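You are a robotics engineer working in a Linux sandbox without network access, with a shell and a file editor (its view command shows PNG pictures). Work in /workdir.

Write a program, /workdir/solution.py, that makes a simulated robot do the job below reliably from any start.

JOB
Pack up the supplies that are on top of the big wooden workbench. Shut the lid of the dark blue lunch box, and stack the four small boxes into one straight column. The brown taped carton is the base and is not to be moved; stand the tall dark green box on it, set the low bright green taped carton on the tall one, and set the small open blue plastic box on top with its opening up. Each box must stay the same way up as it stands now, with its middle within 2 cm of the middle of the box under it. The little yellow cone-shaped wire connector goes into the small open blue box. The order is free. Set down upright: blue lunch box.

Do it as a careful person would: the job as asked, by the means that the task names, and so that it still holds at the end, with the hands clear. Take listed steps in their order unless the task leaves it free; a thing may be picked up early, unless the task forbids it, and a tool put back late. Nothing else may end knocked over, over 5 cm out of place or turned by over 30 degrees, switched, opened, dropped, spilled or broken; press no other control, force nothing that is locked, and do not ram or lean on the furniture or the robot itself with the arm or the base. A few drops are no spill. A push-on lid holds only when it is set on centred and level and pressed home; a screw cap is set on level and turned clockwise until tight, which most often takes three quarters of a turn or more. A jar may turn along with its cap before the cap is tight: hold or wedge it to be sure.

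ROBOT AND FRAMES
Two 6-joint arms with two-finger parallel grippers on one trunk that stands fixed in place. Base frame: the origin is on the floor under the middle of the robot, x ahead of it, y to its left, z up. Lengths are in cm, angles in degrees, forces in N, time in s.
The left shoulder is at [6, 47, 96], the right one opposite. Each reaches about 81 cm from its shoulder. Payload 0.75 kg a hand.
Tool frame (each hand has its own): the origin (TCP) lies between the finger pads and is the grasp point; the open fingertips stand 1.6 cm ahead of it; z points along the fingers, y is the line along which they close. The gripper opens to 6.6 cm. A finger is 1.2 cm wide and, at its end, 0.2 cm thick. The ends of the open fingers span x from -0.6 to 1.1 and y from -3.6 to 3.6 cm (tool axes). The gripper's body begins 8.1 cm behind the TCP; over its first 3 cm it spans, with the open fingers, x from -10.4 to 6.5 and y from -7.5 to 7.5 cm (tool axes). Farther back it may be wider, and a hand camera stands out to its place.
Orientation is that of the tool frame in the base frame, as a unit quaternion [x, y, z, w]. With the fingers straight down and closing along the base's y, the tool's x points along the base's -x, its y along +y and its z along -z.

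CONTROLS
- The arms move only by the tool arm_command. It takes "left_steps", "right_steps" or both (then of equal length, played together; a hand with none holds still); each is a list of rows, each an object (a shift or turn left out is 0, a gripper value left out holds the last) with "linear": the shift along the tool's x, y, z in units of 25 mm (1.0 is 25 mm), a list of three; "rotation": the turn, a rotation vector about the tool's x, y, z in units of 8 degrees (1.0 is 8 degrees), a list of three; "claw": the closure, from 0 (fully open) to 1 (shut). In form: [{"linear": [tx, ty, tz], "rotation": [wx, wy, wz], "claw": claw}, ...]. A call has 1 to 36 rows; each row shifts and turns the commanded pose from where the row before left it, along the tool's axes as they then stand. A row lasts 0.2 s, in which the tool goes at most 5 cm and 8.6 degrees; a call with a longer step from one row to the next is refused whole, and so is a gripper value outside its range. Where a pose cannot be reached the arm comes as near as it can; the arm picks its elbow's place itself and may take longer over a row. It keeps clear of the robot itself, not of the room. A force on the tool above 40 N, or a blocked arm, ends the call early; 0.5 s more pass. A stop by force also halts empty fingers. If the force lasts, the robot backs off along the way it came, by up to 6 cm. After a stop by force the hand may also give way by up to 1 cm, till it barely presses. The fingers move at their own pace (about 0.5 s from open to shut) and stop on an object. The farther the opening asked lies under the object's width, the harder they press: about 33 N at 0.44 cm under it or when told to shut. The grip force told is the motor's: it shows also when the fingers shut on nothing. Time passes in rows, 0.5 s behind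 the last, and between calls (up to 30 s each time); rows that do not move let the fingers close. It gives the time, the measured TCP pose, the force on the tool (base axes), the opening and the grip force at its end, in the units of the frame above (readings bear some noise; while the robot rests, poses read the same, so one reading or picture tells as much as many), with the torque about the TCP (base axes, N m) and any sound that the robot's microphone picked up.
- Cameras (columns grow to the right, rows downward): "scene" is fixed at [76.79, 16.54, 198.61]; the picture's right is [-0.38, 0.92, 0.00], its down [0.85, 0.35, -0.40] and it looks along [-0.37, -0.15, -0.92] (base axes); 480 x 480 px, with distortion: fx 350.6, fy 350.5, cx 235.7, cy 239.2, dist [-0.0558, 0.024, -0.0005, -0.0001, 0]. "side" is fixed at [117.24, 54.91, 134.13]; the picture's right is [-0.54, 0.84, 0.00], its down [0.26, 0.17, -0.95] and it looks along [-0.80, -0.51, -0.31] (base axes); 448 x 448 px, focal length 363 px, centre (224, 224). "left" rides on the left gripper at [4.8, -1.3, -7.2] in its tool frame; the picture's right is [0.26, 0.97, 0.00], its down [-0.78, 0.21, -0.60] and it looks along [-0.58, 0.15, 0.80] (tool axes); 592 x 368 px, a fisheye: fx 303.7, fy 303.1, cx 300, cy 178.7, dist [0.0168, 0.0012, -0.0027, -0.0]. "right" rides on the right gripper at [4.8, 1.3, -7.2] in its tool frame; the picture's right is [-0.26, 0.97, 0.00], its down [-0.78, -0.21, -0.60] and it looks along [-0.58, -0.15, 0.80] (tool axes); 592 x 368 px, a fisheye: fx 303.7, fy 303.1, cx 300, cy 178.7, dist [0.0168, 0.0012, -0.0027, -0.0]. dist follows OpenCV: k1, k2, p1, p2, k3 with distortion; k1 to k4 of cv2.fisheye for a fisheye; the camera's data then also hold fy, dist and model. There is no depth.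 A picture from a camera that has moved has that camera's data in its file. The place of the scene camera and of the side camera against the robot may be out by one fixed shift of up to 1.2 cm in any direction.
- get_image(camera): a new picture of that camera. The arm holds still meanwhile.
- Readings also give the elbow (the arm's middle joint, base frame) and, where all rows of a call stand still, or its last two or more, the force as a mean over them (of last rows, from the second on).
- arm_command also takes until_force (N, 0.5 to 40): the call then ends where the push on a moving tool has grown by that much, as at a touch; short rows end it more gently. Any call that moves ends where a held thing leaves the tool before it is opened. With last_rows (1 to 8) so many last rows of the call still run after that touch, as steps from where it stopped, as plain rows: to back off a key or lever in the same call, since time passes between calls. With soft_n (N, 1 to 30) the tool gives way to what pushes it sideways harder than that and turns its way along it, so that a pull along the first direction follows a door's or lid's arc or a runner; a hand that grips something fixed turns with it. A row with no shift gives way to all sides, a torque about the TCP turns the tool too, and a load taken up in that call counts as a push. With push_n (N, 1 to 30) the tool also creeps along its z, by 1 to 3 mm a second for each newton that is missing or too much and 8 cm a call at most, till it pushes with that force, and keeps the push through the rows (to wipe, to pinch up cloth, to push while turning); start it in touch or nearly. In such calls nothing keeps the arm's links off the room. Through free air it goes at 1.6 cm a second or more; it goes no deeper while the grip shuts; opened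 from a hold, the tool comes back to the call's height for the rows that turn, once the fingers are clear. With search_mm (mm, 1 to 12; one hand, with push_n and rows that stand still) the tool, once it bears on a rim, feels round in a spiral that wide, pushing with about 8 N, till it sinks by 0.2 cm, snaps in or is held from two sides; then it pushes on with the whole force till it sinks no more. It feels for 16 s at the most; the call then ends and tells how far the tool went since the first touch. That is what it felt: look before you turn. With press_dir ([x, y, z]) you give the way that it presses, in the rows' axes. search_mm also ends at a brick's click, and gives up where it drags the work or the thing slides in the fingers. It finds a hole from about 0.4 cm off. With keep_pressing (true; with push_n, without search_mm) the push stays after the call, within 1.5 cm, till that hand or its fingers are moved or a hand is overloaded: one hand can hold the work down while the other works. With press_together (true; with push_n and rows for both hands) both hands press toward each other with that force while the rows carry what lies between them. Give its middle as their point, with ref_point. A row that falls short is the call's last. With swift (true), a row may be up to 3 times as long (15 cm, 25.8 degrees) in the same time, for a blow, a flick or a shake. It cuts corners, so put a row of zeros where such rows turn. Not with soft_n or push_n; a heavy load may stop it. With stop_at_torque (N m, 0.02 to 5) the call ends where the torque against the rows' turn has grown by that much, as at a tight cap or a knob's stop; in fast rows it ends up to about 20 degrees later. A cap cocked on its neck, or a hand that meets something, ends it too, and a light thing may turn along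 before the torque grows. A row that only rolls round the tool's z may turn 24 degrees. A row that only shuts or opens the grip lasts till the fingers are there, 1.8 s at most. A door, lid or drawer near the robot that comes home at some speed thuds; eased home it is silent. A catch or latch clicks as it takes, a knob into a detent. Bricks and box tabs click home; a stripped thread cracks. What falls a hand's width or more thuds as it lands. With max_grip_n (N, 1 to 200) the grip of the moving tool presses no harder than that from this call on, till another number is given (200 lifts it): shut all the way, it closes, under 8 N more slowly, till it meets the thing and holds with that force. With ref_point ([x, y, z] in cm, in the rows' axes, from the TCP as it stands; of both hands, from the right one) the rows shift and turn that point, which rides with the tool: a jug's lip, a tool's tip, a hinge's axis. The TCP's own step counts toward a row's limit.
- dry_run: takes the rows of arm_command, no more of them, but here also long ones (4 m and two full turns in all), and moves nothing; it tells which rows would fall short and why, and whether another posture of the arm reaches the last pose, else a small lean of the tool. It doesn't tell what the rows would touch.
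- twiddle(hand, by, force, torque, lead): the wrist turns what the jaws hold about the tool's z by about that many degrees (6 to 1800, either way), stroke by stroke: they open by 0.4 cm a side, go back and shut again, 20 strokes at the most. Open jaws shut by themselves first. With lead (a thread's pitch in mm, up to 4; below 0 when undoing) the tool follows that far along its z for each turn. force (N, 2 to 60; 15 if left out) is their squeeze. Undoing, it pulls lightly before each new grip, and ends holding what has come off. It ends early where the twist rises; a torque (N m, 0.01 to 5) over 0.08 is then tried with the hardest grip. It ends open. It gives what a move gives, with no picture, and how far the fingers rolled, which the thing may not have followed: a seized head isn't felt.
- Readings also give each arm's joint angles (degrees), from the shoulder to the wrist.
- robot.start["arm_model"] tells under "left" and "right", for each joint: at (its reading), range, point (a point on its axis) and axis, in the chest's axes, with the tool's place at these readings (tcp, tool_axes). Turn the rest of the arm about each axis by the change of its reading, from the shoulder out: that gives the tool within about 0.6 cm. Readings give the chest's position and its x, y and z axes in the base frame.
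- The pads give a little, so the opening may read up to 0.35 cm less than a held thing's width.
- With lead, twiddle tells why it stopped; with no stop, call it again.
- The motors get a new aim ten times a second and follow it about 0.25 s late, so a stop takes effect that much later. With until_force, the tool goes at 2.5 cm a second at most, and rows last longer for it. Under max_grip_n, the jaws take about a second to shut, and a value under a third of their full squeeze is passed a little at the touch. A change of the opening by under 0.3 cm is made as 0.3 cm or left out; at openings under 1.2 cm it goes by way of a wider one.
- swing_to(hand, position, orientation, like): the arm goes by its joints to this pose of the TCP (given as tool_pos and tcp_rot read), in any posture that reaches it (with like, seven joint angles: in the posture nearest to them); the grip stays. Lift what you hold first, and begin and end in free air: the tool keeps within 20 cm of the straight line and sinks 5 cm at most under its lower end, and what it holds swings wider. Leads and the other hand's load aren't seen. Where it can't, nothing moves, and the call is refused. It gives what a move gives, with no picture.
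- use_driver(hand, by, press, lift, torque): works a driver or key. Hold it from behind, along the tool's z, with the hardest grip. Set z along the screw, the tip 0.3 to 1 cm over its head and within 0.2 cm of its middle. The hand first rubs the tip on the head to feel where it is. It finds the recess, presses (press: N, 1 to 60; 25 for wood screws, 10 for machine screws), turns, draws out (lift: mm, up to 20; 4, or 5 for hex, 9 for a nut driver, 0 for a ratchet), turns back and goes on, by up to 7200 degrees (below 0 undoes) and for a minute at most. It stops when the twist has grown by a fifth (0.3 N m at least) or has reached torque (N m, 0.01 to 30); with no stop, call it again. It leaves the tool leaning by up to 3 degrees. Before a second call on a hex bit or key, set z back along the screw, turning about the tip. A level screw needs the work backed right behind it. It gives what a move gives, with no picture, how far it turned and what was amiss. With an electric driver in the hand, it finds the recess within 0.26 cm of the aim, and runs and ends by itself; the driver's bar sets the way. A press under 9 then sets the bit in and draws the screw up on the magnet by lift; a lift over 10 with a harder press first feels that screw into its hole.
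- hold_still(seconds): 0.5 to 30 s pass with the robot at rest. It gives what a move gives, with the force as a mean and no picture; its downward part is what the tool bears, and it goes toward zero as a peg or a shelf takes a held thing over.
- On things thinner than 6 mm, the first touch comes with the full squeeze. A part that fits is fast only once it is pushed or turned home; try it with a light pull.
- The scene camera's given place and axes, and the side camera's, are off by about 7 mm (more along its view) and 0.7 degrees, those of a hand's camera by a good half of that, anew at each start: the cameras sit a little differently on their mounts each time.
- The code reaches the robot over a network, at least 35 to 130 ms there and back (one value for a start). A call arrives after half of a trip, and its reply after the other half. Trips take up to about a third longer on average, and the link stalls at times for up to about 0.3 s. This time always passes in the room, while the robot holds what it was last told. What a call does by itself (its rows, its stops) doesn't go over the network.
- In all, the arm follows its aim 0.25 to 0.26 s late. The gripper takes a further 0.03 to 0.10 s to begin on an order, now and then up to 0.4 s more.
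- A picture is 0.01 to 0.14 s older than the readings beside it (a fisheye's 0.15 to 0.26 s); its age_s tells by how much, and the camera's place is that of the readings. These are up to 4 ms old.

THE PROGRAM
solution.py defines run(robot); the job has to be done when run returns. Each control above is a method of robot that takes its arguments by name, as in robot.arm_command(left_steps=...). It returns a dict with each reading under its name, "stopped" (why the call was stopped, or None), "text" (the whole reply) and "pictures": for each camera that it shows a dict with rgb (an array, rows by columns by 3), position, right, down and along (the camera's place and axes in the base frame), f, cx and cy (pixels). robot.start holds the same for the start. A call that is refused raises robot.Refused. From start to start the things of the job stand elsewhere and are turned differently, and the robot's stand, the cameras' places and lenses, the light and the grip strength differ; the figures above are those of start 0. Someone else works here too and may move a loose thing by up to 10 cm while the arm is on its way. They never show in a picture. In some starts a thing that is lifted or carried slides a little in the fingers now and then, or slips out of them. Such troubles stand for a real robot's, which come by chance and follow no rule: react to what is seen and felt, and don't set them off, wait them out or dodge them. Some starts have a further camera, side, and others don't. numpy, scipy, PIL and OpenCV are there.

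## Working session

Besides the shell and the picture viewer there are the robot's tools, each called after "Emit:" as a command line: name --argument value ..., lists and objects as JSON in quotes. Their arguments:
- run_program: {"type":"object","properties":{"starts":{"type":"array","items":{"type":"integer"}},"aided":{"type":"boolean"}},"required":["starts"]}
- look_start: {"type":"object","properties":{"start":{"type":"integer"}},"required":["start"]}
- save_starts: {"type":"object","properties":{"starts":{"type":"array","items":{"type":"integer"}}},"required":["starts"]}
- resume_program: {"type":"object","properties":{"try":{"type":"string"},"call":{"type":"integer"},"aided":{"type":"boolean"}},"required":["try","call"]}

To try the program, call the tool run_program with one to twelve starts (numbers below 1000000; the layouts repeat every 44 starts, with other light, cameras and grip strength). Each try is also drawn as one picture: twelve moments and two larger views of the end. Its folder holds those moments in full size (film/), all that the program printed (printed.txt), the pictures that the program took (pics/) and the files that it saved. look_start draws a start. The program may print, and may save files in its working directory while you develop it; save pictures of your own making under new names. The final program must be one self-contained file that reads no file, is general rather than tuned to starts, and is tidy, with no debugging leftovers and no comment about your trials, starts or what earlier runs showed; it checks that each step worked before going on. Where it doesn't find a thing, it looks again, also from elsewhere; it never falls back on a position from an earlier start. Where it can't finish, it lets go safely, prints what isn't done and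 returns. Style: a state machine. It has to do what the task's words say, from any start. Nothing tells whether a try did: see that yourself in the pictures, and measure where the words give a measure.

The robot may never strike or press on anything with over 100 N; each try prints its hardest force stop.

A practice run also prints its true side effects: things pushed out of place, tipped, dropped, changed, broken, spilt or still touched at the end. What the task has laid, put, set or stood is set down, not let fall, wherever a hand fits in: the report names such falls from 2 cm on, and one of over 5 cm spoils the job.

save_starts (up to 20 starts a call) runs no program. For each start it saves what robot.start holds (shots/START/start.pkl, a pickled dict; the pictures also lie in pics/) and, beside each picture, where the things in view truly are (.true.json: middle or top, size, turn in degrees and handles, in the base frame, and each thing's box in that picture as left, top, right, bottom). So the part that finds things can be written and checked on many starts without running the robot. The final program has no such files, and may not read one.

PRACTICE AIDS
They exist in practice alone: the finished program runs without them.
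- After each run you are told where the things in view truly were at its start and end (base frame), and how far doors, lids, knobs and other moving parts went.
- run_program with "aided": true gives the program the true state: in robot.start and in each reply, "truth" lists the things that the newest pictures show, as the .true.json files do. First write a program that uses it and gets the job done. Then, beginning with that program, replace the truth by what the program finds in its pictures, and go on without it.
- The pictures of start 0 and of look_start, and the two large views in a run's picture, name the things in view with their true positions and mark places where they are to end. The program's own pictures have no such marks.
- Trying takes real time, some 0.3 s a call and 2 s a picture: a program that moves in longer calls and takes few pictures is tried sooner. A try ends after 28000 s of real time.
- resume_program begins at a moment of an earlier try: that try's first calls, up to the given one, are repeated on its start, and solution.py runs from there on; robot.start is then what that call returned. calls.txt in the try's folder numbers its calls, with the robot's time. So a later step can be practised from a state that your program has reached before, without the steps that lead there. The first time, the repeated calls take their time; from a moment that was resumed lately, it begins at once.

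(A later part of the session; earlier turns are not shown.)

Emit:
run_program --starts '[317,318,319,320,321,322,323,324,325,326]'

```text
start 317: the program ran to its end; ended at 706 s after 378 calls; force stops 0; side effects: none; picture: runs/074_start317/film.png
truly, at the start (base frame, cm): lunch box lid middle [42.8, -39.0, 101.0], turned to 105.0 degrees (shut 0.0, open 105.0); screw box middle [52.0, -7.9, 97.5], turned 0.0 degrees; box of cabinet screws middle [62.1, 0.7, 93.0], turned -95.0 degrees; box of brads middle [49.6, 13.7, 92.0], turned 0.0 degrees; wall box middle [66.7, 36.5, 93.5], turned 0.0 degrees; wire connector middle [59.4, 19.4, 91.2], turned -47.0 degrees; lunch box middle [54.0, -39.0, 92.1], turned 90.0 degrees
truly, at the end (base frame, cm): lunch box lid middle [54.1, -39.0, 96.7], turned to -0.0 degrees (shut 0.0, open 105.0); screw box middle [62.0, 0.3, 103.5], turned 47.0 degrees; box of cabinet screws middle [62.1, 0.7, 93.0], turned -95.0 degrees; box of brads middle [62.1, 0.1, 113.0], turned 40.0 degrees; wall box middle [62.4, 0.6, 118.5], turned -35.0 degrees; wire connector middle [65.8, -0.9, 116.6], turned -117.0 degrees; lunch box middle [53.9, -39.0, 92.2], turned 90.0 degrees
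truly, parts that move: lunch box lid turns from 0 (shut) to 105 (open) degrees: 105 at the start, -0 to 105 on the way, -0 at the end; hanging cleat first screw slides from 0 (shut) to 18 (open) mm: 0 at the start, 0 to 0 on the way, 0 at the end; hanging cleat second screw slides from 0 (shut) to 18 (open) mm: 0 at the start, 0 to 0 on the way, 0 at the end; heat gun switch turns from 0 (shut) to 50 (open) degrees: -0 at the start, -0 to -0 on the way, -0 at the end
PICK: the bright green carton does not show in front of the fingers
STACK: the open blue box slipped out of the fingers
The job is done.

start 318: the program ran to its end; ended at 569 s after 303 calls; force stops 0; side effects: none; picture: runs/074_start318/film.png
truly, at the start (base frame, cm): lunch box lid middle [47.8, -34.0, 101.0], turned to 105.0 degrees (shut 0.0, open 105.0); screw box middle [62.6, -18.0, 97.5], turned 0.0 degrees; box of cabinet screws middle [62.2, 2.0, 93.0], turned -46.0 degrees; box of brads middle [62.7, 18.9, 92.0], turned 0.0 degrees; wall box middle [69.1, 45.7, 93.5], turned 0.0 degrees; wire connector middle [57.3, 36.7, 91.2], turned -49.0 degrees; lunch box middle [59.0, -34.0, 92.1], turned 90.0 degrees
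truly, at the end (base frame, cm): lunch box lid middle [59.4, -34.0, 96.7], turned to -0.0 degrees (shut 0.0, open 105.0); screw box middle [61.8, 1.8, 103.5], turned 54.0 degrees; box of cabinet screws middle [62.2, 2.0, 93.0], turned -46.0 degrees; box of brads middle [61.8, 1.8, 113.0], turned -37.0 degrees; wall box middle [61.7, 1.9, 118.5], turned -38.0 degrees; wire connector middle [63.7, 0.8, 116.0], turned -26.0 degrees
truly, parts that move: lunch box lid turns from 0 (shut) to 105 (open) degrees: 105 at the start, -0 to 105 on the way, -0 at the end; hanging cleat first screw slides from 0 (shut) to 18 (open) mm: 0 at the start, 0 to 0 on the way, 0 at the end; hanging cleat second screw slides from 0 (shut) to 18 (open) mm: 0 at the start, 0 to 0 on the way, 0 at the end; heat gun switch turns from 0 (shut) to 50 (open) degrees: -0 at the start, -0 to -0 on the way, -0 at the end
The job is done.

start 319: the program ran to its end; ended at 782 s after 386 calls; force stops 0; side effects: none; picture: runs/074_start319/film.png
truly, at the start (base frame, cm): lunch box lid middle [47.8, -34.0, 101.0], turned to 105.0 degrees (shut 0.0, open 105.0); screw box middle [55.2, -10.0, 97.5], turned 0.0 degrees; box of cabinet screws middle [57.9, 9.9, 93.0], turned 53.0 degrees; box of brads middle [64.0, 23.2, 92.0], turned 0.0 degrees; wall box middle [58.0, 52.9, 93.5], turned 0.0 degrees; wire connector middle [53.6, 26.4, 91.2], turned -80.0 degrees; lunch box middle [59.0, -34.0, 92.1], turned 90.0 degrees
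truly, at the end (base frame, cm): lunch box lid middle [59.4, -33.9, 96.7], turned to -0.0 degrees (shut 0.0, open 105.0); screw box middle [58.1, 10.2, 103.5], turned -81.0 degrees; box of cabinet screws middle [57.9, 9.9, 93.0], turned 53.0 degrees; box of brads middle [58.0, 10.2, 113.0], turned -43.0 degrees; wall box middle [57.9, 10.3, 118.5], turned -43.0 degrees; wire connector middle [60.5, 8.8, 116.6], turned -175.0 degrees
truly, parts that move: lunch box lid turns from 0 (shut) to 105 (open) degrees: 105 at the start, -0 to 105 on the way, -0 at the end; hanging cleat second screw slides from 0 (shut) to 18 (open) mm: 0 at the start, 0 to 0 on the way, 0 at the end
STACK: the bright green carton slipped out of the fingers
STACK: the bright green carton slipped out of the fingers
The job is done.

start 320: the program ran to its end; ended at 511 s after 298 calls; force stops 0; side effects: none; picture: runs/074_start320/film.png
truly, at the start (base frame, cm): lunch box lid middle [47.8, -34.0, 101.0], turned to 105.0 degrees (shut 0.0, open 105.0); screw box middle [71.5, -13.7, 97.5], turned 0.0 degrees; box of cabinet screws middle [61.6, 0.8, 93.0], turned -29.0 degrees; box of brads middle [53.2, 15.8, 92.0], turned 0.0 degrees; wall box middle [63.9, 38.4, 93.5], turned 0.0 degrees; wire connector middle [58.2, 23.8, 91.2], turned -174.0 degrees; lunch box middle [59.0, -34.0, 92.1], turned 90.0 degrees
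truly, at the end (base frame, cm): lunch box lid middle [59.2, -34.1, 96.7], turned to -0.0 degrees (shut 0.0, open 105.0); screw box middle [61.4, 0.8, 103.5], turned 31.0 degrees; box of cabinet screws middle [61.6, 0.8, 93.0], turned -29.0 degrees; box of brads middle [61.8, 1.0, 113.0], turned -36.0 degrees; wall box middle [61.6, 1.2, 118.5], turned -36.0 degrees; wire connector middle [63.9, 1.0, 116.6], turned -58.0 degrees; lunch box middle [59.0, -34.1, 92.2], turned 90.0 degrees
truly, parts that move: lunch box lid turns from 0 (shut) to 105 (open) degrees: 105 at the start, -0 to 105 on the way, -0 at the end; hanging cleat first screw slides from 0 (shut) to 18 (open) mm: 0 at the start, 0 to 0 on the way, 0 at the end; hanging cleat second screw slides from 0 (shut) to 18 (open) mm: 0 at the start, 0 to 0 on the way, 0 at the end; heat gun switch turns from 0 (shut) to 50 (open) degrees: -0 at the start, -0 to -0 on the way, -0 at the end
The job is done.

start 321: the program ran to its end; ended at 658 s after 332 calls; force stops 0; side effects: none; picture: runs/074_start321/film.png
truly, at the start (base frame, cm): lunch box lid middle [42.8, -34.0, 101.0], turned to 105.0 degrees (shut 0.0, open 105.0); screw box middle [56.3, -6.4, 97.5], turned 0.0 degrees; box of cabinet screws middle [58.9, 3.9, 93.0], turned -5.0 degrees; box of brads middle [59.3, 14.4, 92.0], turned 0.0 degrees; wall box middle [59.8, 33.1, 93.5], turned 0.0 degrees; wire connector middle [46.6, 29.9, 91.2], turned 48.0 degrees; lunch box middle [54.0, -34.0, 92.1], turned 90.0 degrees
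truly, at the end (base frame, cm): lunch box lid middle [54.3, -34.0, 96.7], turned to -0.0 degrees (shut 0.0, open 105.0); screw box middle [58.7, 3.9, 103.5], turned 33.0 degrees; box of cabinet screws middle [58.9, 3.9, 93.0], turned -5.0 degrees; box of brads middle [58.8, 4.1, 113.0], turned -35.0 degrees; wall box middle [58.6, 4.1, 118.5], turned -37.0 degrees; wire connector middle [59.6, 2.9, 116.6], turned 102.0 degrees; lunch box middle [54.0, -34.0, 92.2], turned 90.0 degrees
truly, parts that move: lunch box lid turns from 0 (shut) to 105 (open) degrees: 105 at the start, -0 to 105 on the way, -0 at the end; hanging cleat first screw slides from 0 (shut) to 18 (open) mm: 0 at the start, 0 to 0 on the way, 0 at the end; hanging cleat second screw slides from 0 (shut) to 18 (open) mm: 0 at the start, 0 to 0 on the way, 0 at the end
PICK: the bright green carton does not show in front of the fingers
The job is done.

start 322: the program ran to its end; ended at 692 s after 378 calls; force stops 10, the hardest at 40 N; side effects: none; picture: runs/074_start322/film.png
truly, at the start (base frame, cm): lunch box lid middle [42.8, -39.0, 101.0], turned to 105.0 degrees (shut 0.0, open 105.0); screw box middle [49.1, -2.3, 97.5], turned 0.0 degrees; box of cabinet screws middle [62.4, -1.9, 93.0], turned 23.0 degrees; box of brads middle [48.3, 12.5, 92.0], turned 0.0 degrees; wall box middle [55.1, 34.1, 93.5], turned 0.0 degrees; wire connector middle [62.1, 24.7, 91.2], turned 43.0 degrees
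truly, at the end (base frame, cm): lunch box lid middle [54.2, -39.0, 96.7], turned to -0.0 degrees (shut 0.0, open 105.0); screw box middle [62.4, -2.0, 103.5], turned 31.0 degrees; box of cabinet screws middle [62.4, -1.9, 93.0], turned 23.0 degrees; box of brads middle [62.6, -2.1, 112.9], turned -142.0 degrees; wall box middle [62.7, -2.2, 118.4], turned -142.0 degrees; wire connector middle [63.1, -3.4, 116.5], turned 159.0 degrees; lunch box middle [53.9, -39.0, 92.2], turned 90.0 degrees
truly, parts that move: lunch box lid turns from 0 (shut) to 105 (open) degrees: 105 at the start, -0 to 105 on the way, -0 at the end; hanging cleat first screw slides from 0 (shut) to 18 (open) mm: 0 at the start, 0 to 0 on the way, 0 at the end
The job is done.

start 323: the program ran to its end; ended at 671 s after 325 calls; force stops 0; side effects: none; picture: runs/074_start323/film.png
truly, at the start (base frame, cm): lunch box lid middle [42.8, -49.0, 101.0], turned to 105.0 degrees (shut 0.0, open 105.0); screw box middle [61.7, -21.3, 97.5], turned 0.0 degrees; box of cabinet screws middle [61.5, -9.2, 93.0], turned 36.0 degrees; box of brads middle [56.3, 5.3, 92.0], turned 0.0 degrees; wall box middle [48.3, 33.5, 93.5], turned 0.0 degrees; wire connector middle [66.1, 15.1, 91.2], turned -55.0 degrees
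truly, at the end (base frame, cm): lunch box lid middle [54.0, -49.0, 96.7], turned to -0.0 degrees (shut 0.0, open 105.0); screw box middle [61.5, -9.2, 103.5], turned 34.0 degrees; box of cabinet screws middle [61.5, -9.2, 93.0], turned 36.0 degrees; box of brads middle [61.5, -9.4, 113.0], turned -146.0 degrees; wall box middle [61.6, -9.4, 118.5], turned -147.0 degrees; wire connector middle [62.6, -7.2, 116.0], turned 119.0 degrees; lunch box middle [53.8, -49.0, 92.2], turned 90.0 degrees
truly, parts that move: lunch box lid turns from 0 (shut) to 105 (open) degrees: 105 at the start, -0 to 105 on the way, -0 at the end; hanging cleat first screw slides from 0 (shut) to 18 (open) mm: 0 at the start, 0 to 0 on the way, 0 at the end; hanging cleat second screw slides from 0 (shut) to 18 (open) mm: 0 at the start, 0 to 0 on the way, 0 at the end; heat gun switch turns from 0 (shut) to 50 (open) degrees: -0 at the start, -0 to -0 on the way, -0 at the end; voltage pen power button slides from 0 (shut) to 3 (open) mm: -0 at the start, -0 to -0 on the way, -0 at the end
The job is done.

start 324: the program ran to its end; ended at 771 s after 440 calls; force stops 0; side effects: none; picture: runs/074_start324/film.png
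truly, at the start (base frame, cm): lunch box lid middle [47.8, -44.0, 101.0], turned to 105.0 degrees (shut 0.0, open 105.0); screw box middle [55.4, -26.2, 97.5], turned 0.0 degrees; box of cabinet screws middle [65.9, -5.5, 93.0], turned -155.0 degrees; box of brads middle [60.7, 3.9, 92.0], turned 0.0 degrees; wall box middle [55.4, 36.5, 93.5], turned 0.0 degrees; wire connector middle [65.6, 21.2, 91.2], turned 52.0 degrees
truly, at the end (base frame, cm): lunch box lid middle [59.1, -44.0, 96.7], turned to -0.0 degrees (shut 0.0, open 105.0); screw box middle [65.5, -5.6, 103.5], turned 26.0 degrees; box of cabinet screws middle [65.9, -5.5, 93.0], turned -154.0 degrees; box of brads middle [65.8, -5.6, 113.0], turned 33.0 degrees; wall box middle [65.9, -5.8, 118.5], turned 33.0 degrees; wire connector middle [64.8, -6.2, 116.0], turned 89.0 degrees; lunch box middle [58.8, -44.0, 92.2], turned 90.0 degrees
truly, parts that move: lunch box lid turns from 0 (shut) to 105 (open) degrees: 105 at the start, -0 to 105 on the way, -0 at the end; hanging cleat second screw slides from 0 (shut) to 18 (open) mm: 0 at the start, 0 to 0 on the way, 0 at the end
The job is done.

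start 325: the program ran to its end; ended at 697 s after 378 calls; force stops 0; side effects: none; picture: runs/074_start325/film.png
truly, at the start (base frame, cm): lunch box lid middle [42.8, -44.0, 101.0], turned to 105.0 degrees (shut 0.0, open 105.0); screw box middle [50.9, -12.7, 97.5], turned 0.0 degrees; box of cabinet screws middle [64.5, -11.1, 93.0], turned -2.0 degrees; box of brads middle [57.2, 19.8, 92.0], turned 0.0 degrees; wall box middle [60.1, 35.9, 93.5], turned 0.0 degrees; wire connector middle [56.0, 14.7, 91.2], turned 19.0 degrees
truly, at the end (base frame, cm): lunch box lid middle [54.4, -44.1, 96.7], turned to -0.0 degrees (shut 0.0, open 105.0); screw box middle [64.3, -11.2, 103.5], turned 6.0 degrees; box of cabinet screws middle [64.5, -11.1, 93.0], turned -2.0 degrees; box of brads middle [64.2, -11.2, 113.0], turned -152.0 degrees; wall box middle [64.0, -11.1, 118.5], turned -151.0 degrees; wire connector middle [61.4, -11.2, 116.0], turned 85.0 degrees; lunch box middle [54.1, -44.0, 92.2], turned 90.0 degrees
truly, parts that move: lunch box lid turns from 0 (shut) to 105 (open) degrees: 105 at the start, -0 to 105 on the way, -0 at the end; hanging cleat first screw slides from 0 (shut) to 18 (open) mm: 0 at the start, 0 to 0 on the way, 0 at the end; hanging cleat second screw slides from 0 (shut) to 18 (open) mm: 0 at the start, 0 to 0 on the way, 0 at the end; heat gun switch turns from 0 (shut) to 50 (open) degrees: -0 at the start, -0 to -0 on the way, -0 at the end
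STOW: the wire connector slipped out of the fingers
The job is done.

start 326: the program ran to its end; ended at 752 s after 402 calls; force stops 0; side effects: none; picture: runs/074_start326/film.png
truly, at the start (base frame, cm): lunch box lid middle [42.8, -34.0, 101.0], turned to 105.0 degrees (shut 0.0, open 105.0); screw box middle [49.2, 1.9, 97.5], turned 0.0 degrees; box of cabinet screws middle [58.5, 6.9, 93.0], turned 90.0 degrees; box of brads middle [61.2, 24.7, 92.0], turned 0.0 degrees; wall box middle [48.4, 25.8, 93.5], turned 0.0 degrees; wire connector middle [48.0, 31.9, 91.2], turned 37.0 degrees; lunch box middle [54.0, -34.0, 92.1], turned 90.0 degrees
truly, at the end (base frame, cm): lunch box lid middle [54.5, -33.9, 96.7], turned to -0.0 degrees (shut 0.0, open 105.0); screw box middle [58.6, 7.1, 103.5], turned -74.0 degrees; box of cabinet screws middle [58.5, 6.9, 93.0], turned 91.0 degrees; box of brads middle [58.6, 7.2, 112.9], turned -44.0 degrees; wall box middle [58.7, 7.2, 118.4], turned -45.0 degrees; wire connector middle [58.2, 6.9, 116.5], turned 162.0 degrees; lunch box middle [54.2, -33.9, 92.2], turned 90.0 degrees
truly, parts that move: lunch box lid turns from 0 (shut) to 105 (open) degrees: 105 at the start, -0 to 105 on the way, -0 at the end; hanging cleat first screw slides from 0 (shut) to 18 (open) mm: 0 at the start, 0 to 0 on the way, 0 at the end; hanging cleat second screw slides from 0 (shut) to 18 (open) mm: 0 at the start, 0 to 0 on the way, 0 at the end; heat gun switch turns from 0 (shut) to 50 (open) degrees: -0 at the start, -0 to -0 on the way, -0 at the end
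PICK: the bright green carton does not show in front of the fingers
The job is done.
```

```bash
cd /workdir; cmp solution.py dev/final_v7.py && echo "solution.py is the clean v7 build"; grep -n -i -E "open\(|pickle|truth|imwrite|debug|TODO|start [0-9]|trial" solution.py; grep -n "print(" solution.py
```

```text
solution.py is the clean v7 build
2158:                print(f"{state.name}: {trouble}")
2284:        print("Not done: " + "; ".join(undone) if undone else "The job is done.")
```

Emit:
run_program --starts '[327,328,329,330,332,333,334,335,336,337]'

```text
start 327: the program ran to its end; ended at 871 s after 417 calls; force stops 1, the hardest at 40 N; side effects: none; picture: runs/075_start327/film.png
truly, at the start (base frame, cm): lunch box lid middle [42.8, -49.0, 101.0], turned to 105.0 degrees (shut 0.0, open 105.0); screw box middle [59.0, -31.5, 97.5], turned 0.0 degrees; box of cabinet screws middle [65.2, -8.4, 93.0], turned 60.0 degrees; box of brads middle [49.9, 6.8, 92.0], turned 0.0 degrees; wall box middle [63.8, 24.3, 93.5], turned 0.0 degrees; wire connector middle [60.5, 14.9, 91.2], turned -14.0 degrees
truly, at the end (base frame, cm): lunch box lid middle [54.2, -49.0, 96.7], turned to -0.0 degrees (shut 0.0, open 105.0); screw box middle [65.2, -8.3, 103.4], turned 44.0 degrees; box of cabinet screws middle [65.2, -8.4, 93.0], turned 60.0 degrees; box of brads middle [65.0, -8.3, 112.9], turned -143.0 degrees; wall box middle [64.9, -8.4, 118.4], turned -142.0 degrees; wire connector middle [63.3, -7.4, 116.5], turned -172.0 degrees; lunch box middle [53.9, -49.0, 92.2], turned 90.0 degrees
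truly, parts that move: lunch box lid turns from 0 (shut) to 105 (open) degrees: 105 at the start, -0 to 105 on the way, -0 at the end; hanging cleat second screw slides from 0 (shut) to 18 (open) mm: 0 at the start, 0 to 0 on the way, 0 at the end; heat gun switch turns from 0 (shut) to 50 (open) degrees: -0 at the start, -0 to -0 on the way, -0 at the end
PICK: the bright green carton does not show in front of the fingers
The job is done.

start 328: the program ran to its end; ended at 640 s after 334 calls; force stops 0; side effects: none; picture: runs/075_start328/film.png
truly, at the start (base frame, cm): lunch box lid middle [42.8, -39.0, 101.0], turned to 105.0 degrees (shut 0.0, open 105.0); screw box middle [61.1, -8.6, 97.5], turned 0.0 degrees; box of cabinet screws middle [53.8, 2.9, 93.0], turned -112.0 degrees; box of brads middle [62.3, 14.1, 92.0], turned 0.0 degrees; wall box middle [60.1, 38.3, 93.5], turned 0.0 degrees; wire connector middle [63.6, 28.9, 91.2], turned -85.0 degrees; lunch box middle [54.0, -39.0, 92.1], turned 90.0 degrees
truly, at the end (base frame, cm): lunch box lid middle [54.4, -39.0, 96.7], turned to -0.0 degrees (shut 0.0, open 105.0); screw box middle [53.9, 2.8, 103.4], turned 69.0 degrees; box of cabinet screws middle [53.8, 2.9, 93.0], turned -112.0 degrees; box of brads middle [54.1, 3.1, 112.9], turned -50.0 degrees; wall box middle [54.1, 3.2, 118.4], turned -49.0 degrees; wire connector middle [54.6, 4.9, 116.5], turned 76.0 degrees; lunch box middle [54.1, -39.0, 92.2], turned 90.0 degrees
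truly, parts that move: lunch box lid turns from 0 (shut) to 105 (open) degrees: 105 at the start, -0 to 105 on the way, -0 at the end; hanging cleat first screw slides from 0 (shut) to 18 (open) mm: 0 at the start, 0 to 0 on the way, 0 at the end; hanging cleat second screw slides from 0 (shut) to 18 (open) mm: 0 at the start, 0 to 0 on the way, 0 at the end; heat gun switch turns from 0 (shut) to 50 (open) degrees: -0 at the start, -0 to -0 on the way, -0 at the end
The job is done.

start 329: the program ran to its end; ended at 693 s after 379 calls; force stops 0; side effects: none; picture: runs/075_start329/film.png
truly, at the start (base frame, cm): lunch box lid middle [42.8, -49.0, 101.0], turned to 105.0 degrees (shut 0.0, open 105.0); screw box middle [65.7, -22.5, 97.5], turned 0.0 degrees; box of cabinet screws middle [61.7, -10.3, 93.0], turned -156.0 degrees; box of brads middle [53.7, 0.4, 92.0], turned 0.0 degrees; wall box middle [52.4, 21.7, 93.5], turned 0.0 degrees; wire connector middle [63.9, 14.3, 91.2], turned -72.0 degrees
truly, at the end (base frame, cm): lunch box lid middle [54.5, -49.0, 96.7], turned to -0.0 degrees (shut 0.0, open 105.0); screw box middle [61.5, -10.2, 103.5], turned 25.0 degrees; box of cabinet screws middle [61.7, -10.3, 93.0], turned -156.0 degrees; box of brads middle [61.4, -10.4, 113.0], turned 25.0 degrees; wall box middle [61.4, -10.5, 118.5], turned -154.0 degrees; wire connector middle [62.2, -10.9, 116.6], turned 94.0 degrees; lunch box middle [54.2, -49.0, 92.2], turned 90.0 degrees
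truly, parts that move: lunch box lid turns from 0 (shut) to 105 (open) degrees: 105 at the start, -0 to 105 on the way, -0 at the end; hanging cleat first screw slides from 0 (shut) to 18 (open) mm: 0 at the start, 0 to 0 on the way, 0 at the end; hanging cleat second screw slides from 0 (shut) to 18 (open) mm: 0 at the start, 0 to 0 on the way, 0 at the end; heat gun switch turns from 0 (shut) to 50 (open) degrees: -0 at the start, -0 to -0 on the way, -0 at the end
The job is done.

start 330: the program ran to its end; ended at 693 s after 390 calls; force stops 0; side effects: none; picture: runs/075_start330/film.png
truly, at the start (base frame, cm): lunch box lid middle [47.8, -44.0, 101.0], turned to 105.0 degrees (shut 0.0, open 105.0); screw box middle [69.8, -15.7, 97.5], turned 0.0 degrees; box of cabinet screws middle [63.8, -4.0, 93.0], turned -48.0 degrees; box of brads middle [53.9, 12.5, 92.0], turned 0.0 degrees; wall box middle [63.4, 40.7, 93.5], turned 0.0 degrees; wire connector middle [64.9, 25.4, 91.2], turned 14.0 degrees
truly, at the end (base frame, cm): lunch box lid middle [59.3, -44.0, 96.7], turned to -0.0 degrees (shut 0.0, open 105.0); screw box middle [63.9, -4.4, 103.4], turned 46.0 degrees; box of cabinet screws middle [63.8, -4.0, 93.0], turned -48.0 degrees; box of brads middle [63.8, -4.4, 112.9], turned 39.0 degrees; wall box middle [63.8, -4.7, 118.4], turned 40.0 degrees; wire connector middle [65.0, -3.7, 116.5], turned 71.0 degrees; lunch box middle [59.0, -44.0, 92.2], turned 90.0 degrees
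truly, parts that move: lunch box lid turns from 0 (shut) to 105 (open) degrees: 105 at the start, -0 to 105 on the way, -0 at the end; heat gun switch turns from 0 (shut) to 50 (open) degrees: -0 at the start, -0 to -0 on the way, -0 at the end; hanging cleat first screw slides from 0 (shut) to 18 (open) mm: 0 at the start, 0 to 0 on the way, 0 at the end
The job is done.

start 332: the program ran to its end; ended at 574 s after 241 calls; force stops 0; side effects: none; picture: runs/075_start332/film.png
truly, at the start (base frame, cm): lunch box lid middle [42.8, -29.0, 101.0], turned to 105.0 degrees (shut 0.0, open 105.0); screw box middle [48.9, -5.5, 97.5], turned 0.0 degrees; box of cabinet screws middle [49.4, 5.8, 93.0], turned -122.0 degrees; box of brads middle [53.1, 17.0, 92.0], turned 0.0 degrees; wall box middle [50.6, 42.1, 93.5], turned 0.0 degrees; wire connector middle [56.8, 35.6, 91.2], turned -36.0 degrees; lunch box middle [54.0, -29.0, 92.1], turned 90.0 degrees
truly, at the end (base frame, cm): lunch box lid middle [54.4, -29.0, 96.7], turned to -0.0 degrees (shut 0.0, open 105.0); screw box middle [49.4, 5.9, 103.5], turned 58.0 degrees; box of cabinet screws middle [49.4, 5.8, 93.0], turned -122.0 degrees; box of brads middle [49.5, 6.0, 113.0], turned -81.0 degrees; wall box middle [49.8, 6.5, 118.5], turned -45.0 degrees; wire connector middle [47.8, 7.9, 116.0], turned -80.0 degrees; lunch box middle [54.1, -29.0, 92.2], turned 90.0 degrees
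truly, parts that move: lunch box lid turns from 0 (shut) to 105 (open) degrees: 105 at the start, -0 to 105 on the way, -0 at the end; hanging cleat first screw slides from 0 (shut) to 18 (open) mm: 0 at the start, 0 to 0 on the way, 0 at the end; hanging cleat second screw slides from 0 (shut) to 18 (open) mm: 0 at the start, 0 to 0 on the way, 0 at the end; nailing block first nail slides from 0 (shut) to 25 (open) mm: 0 at the start, 0 to 0 on the way, 0 at the end
The job is done.

start 333: the program ran to its end; ended at 576 s after 261 calls; force stops 0; side effects: none; picture: runs/075_start333/film.png
truly, at the start (base frame, cm): lunch box lid middle [42.8, -29.0, 101.0], turned to 105.0 degrees (shut 0.0, open 105.0); screw box middle [62.7, -7.3, 97.5], turned 0.0 degrees; box of cabinet screws middle [53.5, 6.6, 93.0], turned -120.0 degrees; box of brads middle [53.0, 21.3, 92.0], turned 0.0 degrees; wall box middle [49.0, 54.0, 93.5], turned 0.0 degrees; wire connector middle [61.9, 23.8, 91.2], turned 158.0 degrees; lunch box middle [54.0, -29.0, 92.1], turned 90.0 degrees
truly, at the end (base frame, cm): lunch box lid middle [54.2, -29.0, 96.7], turned to -0.0 degrees (shut 0.0, open 105.0); screw box middle [53.5, 6.4, 103.5], turned 61.0 degrees; box of cabinet screws middle [53.5, 6.6, 93.0], turned -120.0 degrees; box of brads middle [53.7, 6.9, 113.0], turned -73.0 degrees; wall box middle [53.8, 7.1, 118.5], turned -48.0 degrees; wire connector middle [51.3, 8.3, 116.0], turned 85.0 degrees; lunch box middle [54.0, -29.0, 92.2], turned 90.0 degrees
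truly, parts that move: lunch box lid turns from 0 (shut) to 105 (open) degrees: 105 at the start, -0 to 105 on the way, -0 at the end; hanging cleat first screw slides from 0 (shut) to 18 (open) mm: 0 at the start, 0 to 0 on the way, 0 at the end; hanging cleat second screw slides from 0 (shut) to 18 (open) mm: 0 at the start, 0 to 0 on the way, 0 at the end
PICK: the bright green carton does not show in front of the fingers
The job is done.

start 334: the program ran to its end; ended at 670 s after 373 calls; force stops 0; side effects: none; picture: runs/075_start334/film.png
truly, at the start (base frame, cm): lunch box lid middle [42.8, -39.0, 101.0], turned to 105.0 degrees (shut 0.0, open 105.0); screw box middle [64.8, -12.8, 97.5], turned 0.0 degrees; box of cabinet screws middle [61.8, -0.6, 93.0], turned 125.0 degrees; box of brads middle [59.8, 11.7, 92.0], turned 0.0 degrees; wall box middle [57.1, 28.0, 93.5], turned 0.0 degrees; wire connector middle [54.0, 18.5, 91.2], turned -13.0 degrees
truly, at the end (base frame, cm): lunch box lid middle [53.9, -39.1, 96.7], turned to -0.0 degrees (shut 0.0, open 105.0); screw box middle [61.7, -0.7, 103.5], turned 51.0 degrees; box of cabinet screws middle [61.8, -0.6, 93.0], turned 125.0 degrees; box of brads middle [61.7, -0.5, 113.0], turned -39.0 degrees; wall box middle [61.8, -0.3, 118.5], turned -39.0 degrees; wire connector middle [63.6, -2.6, 116.0], turned -17.0 degrees; lunch box middle [53.6, -39.1, 92.2], turned 90.0 degrees
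truly, parts that move: lunch box lid turns from 0 (shut) to 105 (open) degrees: 105 at the start, -0 to 105 on the way, -0 at the end; hanging cleat first screw slides from 0 (shut) to 18 (open) mm: 0 at the start, 0 to 0 on the way, 0 at the end; hanging cleat second screw slides from 0 (shut) to 18 (open) mm: 0 at the start, 0 to 0 on the way, 0 at the end
PICK: the wire connector does not show in front of the fingers
The job is done.

start 335: the program ran to its end; ended at 526 s after 252 calls; force stops 0; side effects: none; picture: runs/075_start335/film.png
truly, at the start (base frame, cm): lunch box lid middle [42.8, -39.0, 101.0], turned to 105.0 degrees (shut 0.0, open 105.0); screw box middle [49.4, -12.7, 97.5], turned 0.0 degrees; box of cabinet screws middle [50.0, -2.0, 93.0], turned -110.0 degrees; box of brads middle [55.1, 16.6, 92.0], turned 0.0 degrees; wall box middle [53.0, 41.3, 93.5], turned 0.0 degrees; wire connector middle [56.5, 9.7, 91.2], turned 82.0 degrees
truly, at the end (base frame, cm): lunch box lid middle [54.5, -39.0, 96.7], turned to -0.0 degrees (shut 0.0, open 105.0); screw box middle [50.1, -2.0, 103.5], turned 69.0 degrees; box of cabinet screws middle [50.0, -2.0, 93.0], turned -110.0 degrees; box of brads middle [50.3, -1.8, 112.9], turned -49.0 degrees; wall box middle [50.4, -1.5, 118.4], turned -49.0 degrees; wire connector middle [50.5, 0.4, 115.9], turned 146.0 degrees; lunch box middle [54.3, -39.0, 92.2], turned 90.0 degrees
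truly, parts that move: lunch box lid turns from 0 (shut) to 105 (open) degrees: 105 at the start, -0 to 105 on the way, -0 at the end; hanging cleat first screw slides from 0 (shut) to 18 (open) mm: 0 at the start, 0 to 0 on the way, 0 at the end; hanging cleat second screw slides from 0 (shut) to 18 (open) mm: 0 at the start, 0 to 0 on the way, 0 at the end
The job is done.

start 336: the program ran to its end; ended at 635 s after 319 calls; force stops 0; side effects: none; picture: runs/075_start336/film.png
truly, at the start (base frame, cm): lunch box lid middle [42.8, -39.0, 101.0], turned to 105.0 degrees (shut 0.0, open 105.0); screw box middle [51.0, -17.0, 97.5], turned 0.0 degrees; box of cabinet screws middle [51.6, -0.3, 93.0], turned 107.0 degrees; box of brads middle [56.9, 10.2, 92.0], turned 0.0 degrees; wall box middle [54.9, 36.1, 93.5], turned 0.0 degrees; wire connector middle [48.2, 21.8, 91.2], turned 126.0 degrees
truly, at the end (base frame, cm): lunch box lid middle [54.1, -39.0, 96.7], turned to -0.0 degrees (shut 0.0, open 105.0); screw box middle [51.8, -0.5, 103.5], turned 85.0 degrees; box of cabinet screws middle [51.6, -0.3, 93.0], turned 107.0 degrees; box of brads middle [51.8, -0.3, 113.0], turned -50.0 degrees; wall box middle [51.8, 0.0, 118.5], turned -49.0 degrees; wire connector middle [53.9, -2.3, 116.0], turned -127.0 degrees; lunch box middle [53.9, -39.0, 92.2], turned 90.0 degrees
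truly, parts that move: lunch box lid turns from 0 (shut) to 105 (open) degrees: 105 at the start, -0 to 105 on the way, -0 at the end; hanging cleat second screw slides from 0 (shut) to 18 (open) mm: 0 at the start, 0 to 0 on the way, 0 at the end; voltage pen power button slides from 0 (shut) to 3 (open) mm: -0 at the start, -0 to -0 on the way, -0 at the end
The job is done.

start 337: the program ran to its end; ended at 904 s after 460 calls; force stops 0; side effects: none; picture: runs/075_start337/film.png
truly, at the start (base frame, cm): lunch box lid middle [42.8, -29.0, 101.0], turned to 105.0 degrees (shut 0.0, open 105.0); screw box middle [60.0, -2.6, 97.5], turned 0.0 degrees; box of cabinet screws middle [54.3, 13.7, 93.0], turned -90.0 degrees; box of brads middle [58.7, 24.3, 92.0], turned 0.0 degrees; wall box middle [50.6, 44.2, 93.5], turned 0.0 degrees; wire connector middle [61.6, 37.5, 91.2], turned 65.0 degrees; lunch box middle [54.0, -29.0, 92.1], turned 90.0 degrees
truly, at the end (base frame, cm): lunch box lid middle [54.0, -29.1, 96.7], turned to -0.0 degrees (shut 0.0, open 105.0); screw box middle [54.4, 13.9, 103.5], turned -83.0 degrees; box of cabinet screws middle [54.3, 13.7, 93.0], turned -90.0 degrees; box of brads middle [54.4, 14.2, 113.0], turned -83.0 degrees; wall box middle [54.2, 14.4, 118.5], turned -46.0 degrees; wire connector middle [54.0, 14.1, 116.6], turned -102.0 degrees; lunch box middle [53.7, -29.1, 92.2], turned 90.0 degrees
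truly, parts that move: lunch box lid turns from 0 (shut) to 105 (open) degrees: 105 at the start, -0 to 105 on the way, -0 at the end; hanging cleat first screw slides from 0 (shut) to 18 (open) mm: 0 at the start, 0 to 0 on the way, 0 at the end; hanging cleat second screw slides from 0 (shut) to 18 (open) mm: 0 at the start, 0 to 0 on the way, 0 at the end; voltage pen power button slides from 0 (shut) to 3 (open) mm: -0 at the start, -0 to -0 on the way, -0 at the end
PICK: the wire connector does not show in front of the fingers
The job is done.
```

```bash
cd /workdir; cmp solution.py dev/final_v7.py && echo unchanged; for d in runs/07[2-5]_*; do cmp -s $d/solution.py solution.py || echo "differs $d"; done; ls -d runs/07[2-5]_* | wc -l; cat runs/07[2-5]_*/printed.txt | sort | uniq -c; echo "tries with slips: $(grep -l slipped runs/07[2-5]_*/printed.txt | wc -l)"; echo "tries with not-in-front: $(grep -l 'does not show' runs/07[2-5]_*/printed.txt | wc -l)"
```

```text
unchanged
44
      8 PICK: the bright green carton does not show in front of the fingers
      2 PICK: the wire connector does not show in front of the fingers
      2 PULL: the bright green carton did not follow the finger
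      1 SET_ASIDE: the bright green carton slipped out of the fingers
      3 STACK: the bright green carton slipped out of the fingers
      1 STACK: the open blue box slipped out of the fingers
      2 STACK: the tall dark green box slipped out of the fingers
      2 STOW: the wire connector slipped out of the fingers
     44 The job is done.
tries with slips: 6
tries with not-in-front: 10
```

View /workdir/runs/075_start337/film.png

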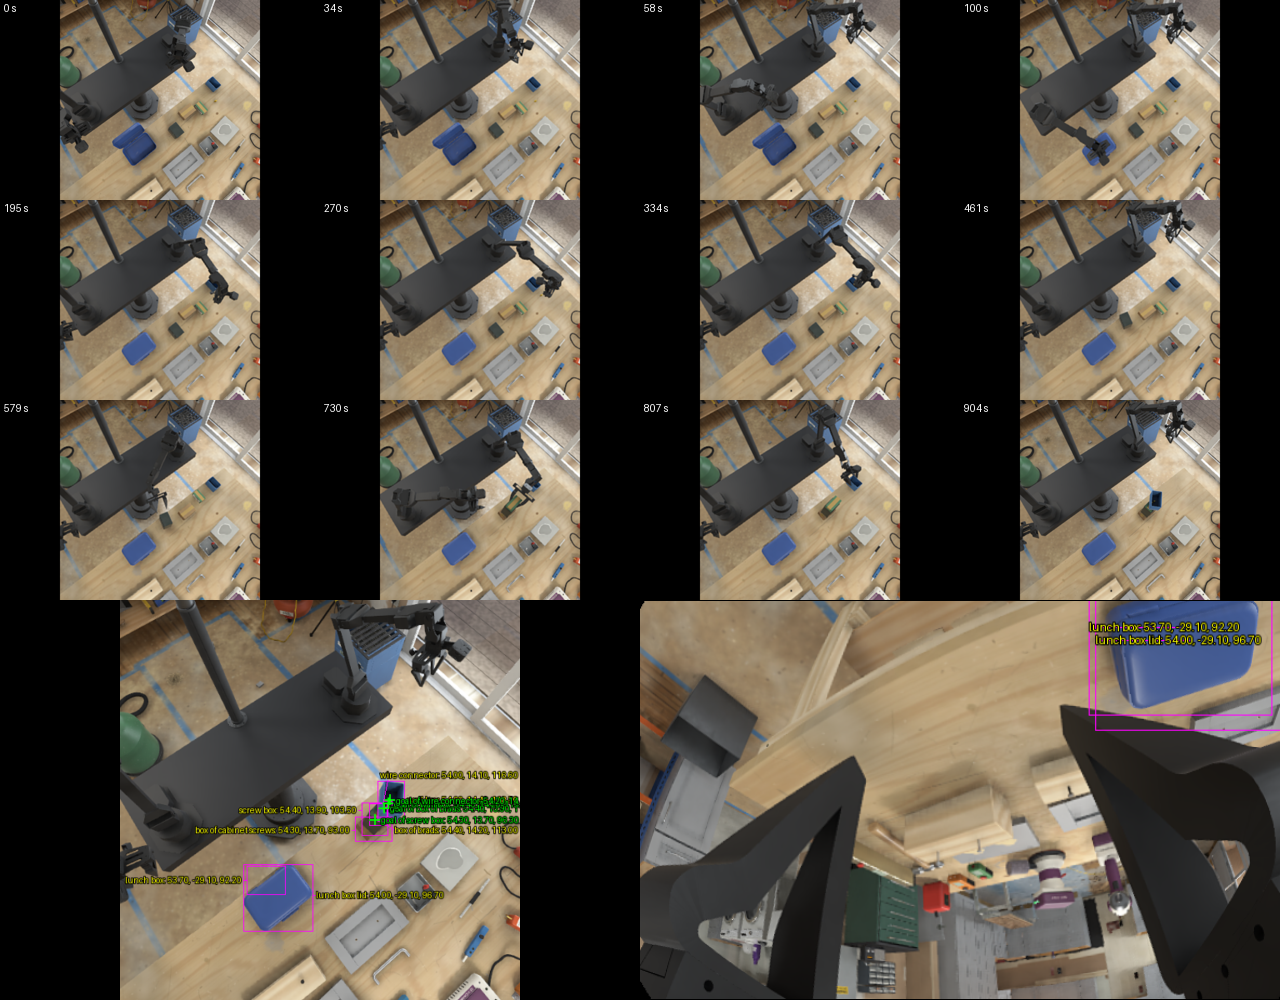

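```bash
cd /workdir && cmp solution.py dev/final_v7.py && echo identical && python3 -m py_compile solution.py && echo compiles && wc -l solution.py && grep -nE "open\(|pickle|truth|imwrite|np\.load|np\.save|json" solution.py; ls runs | tail -5
```

```text
identical
compiles
2289 solution.py
075_start333
075_start334
075_start335
075_start336
075_start337
```

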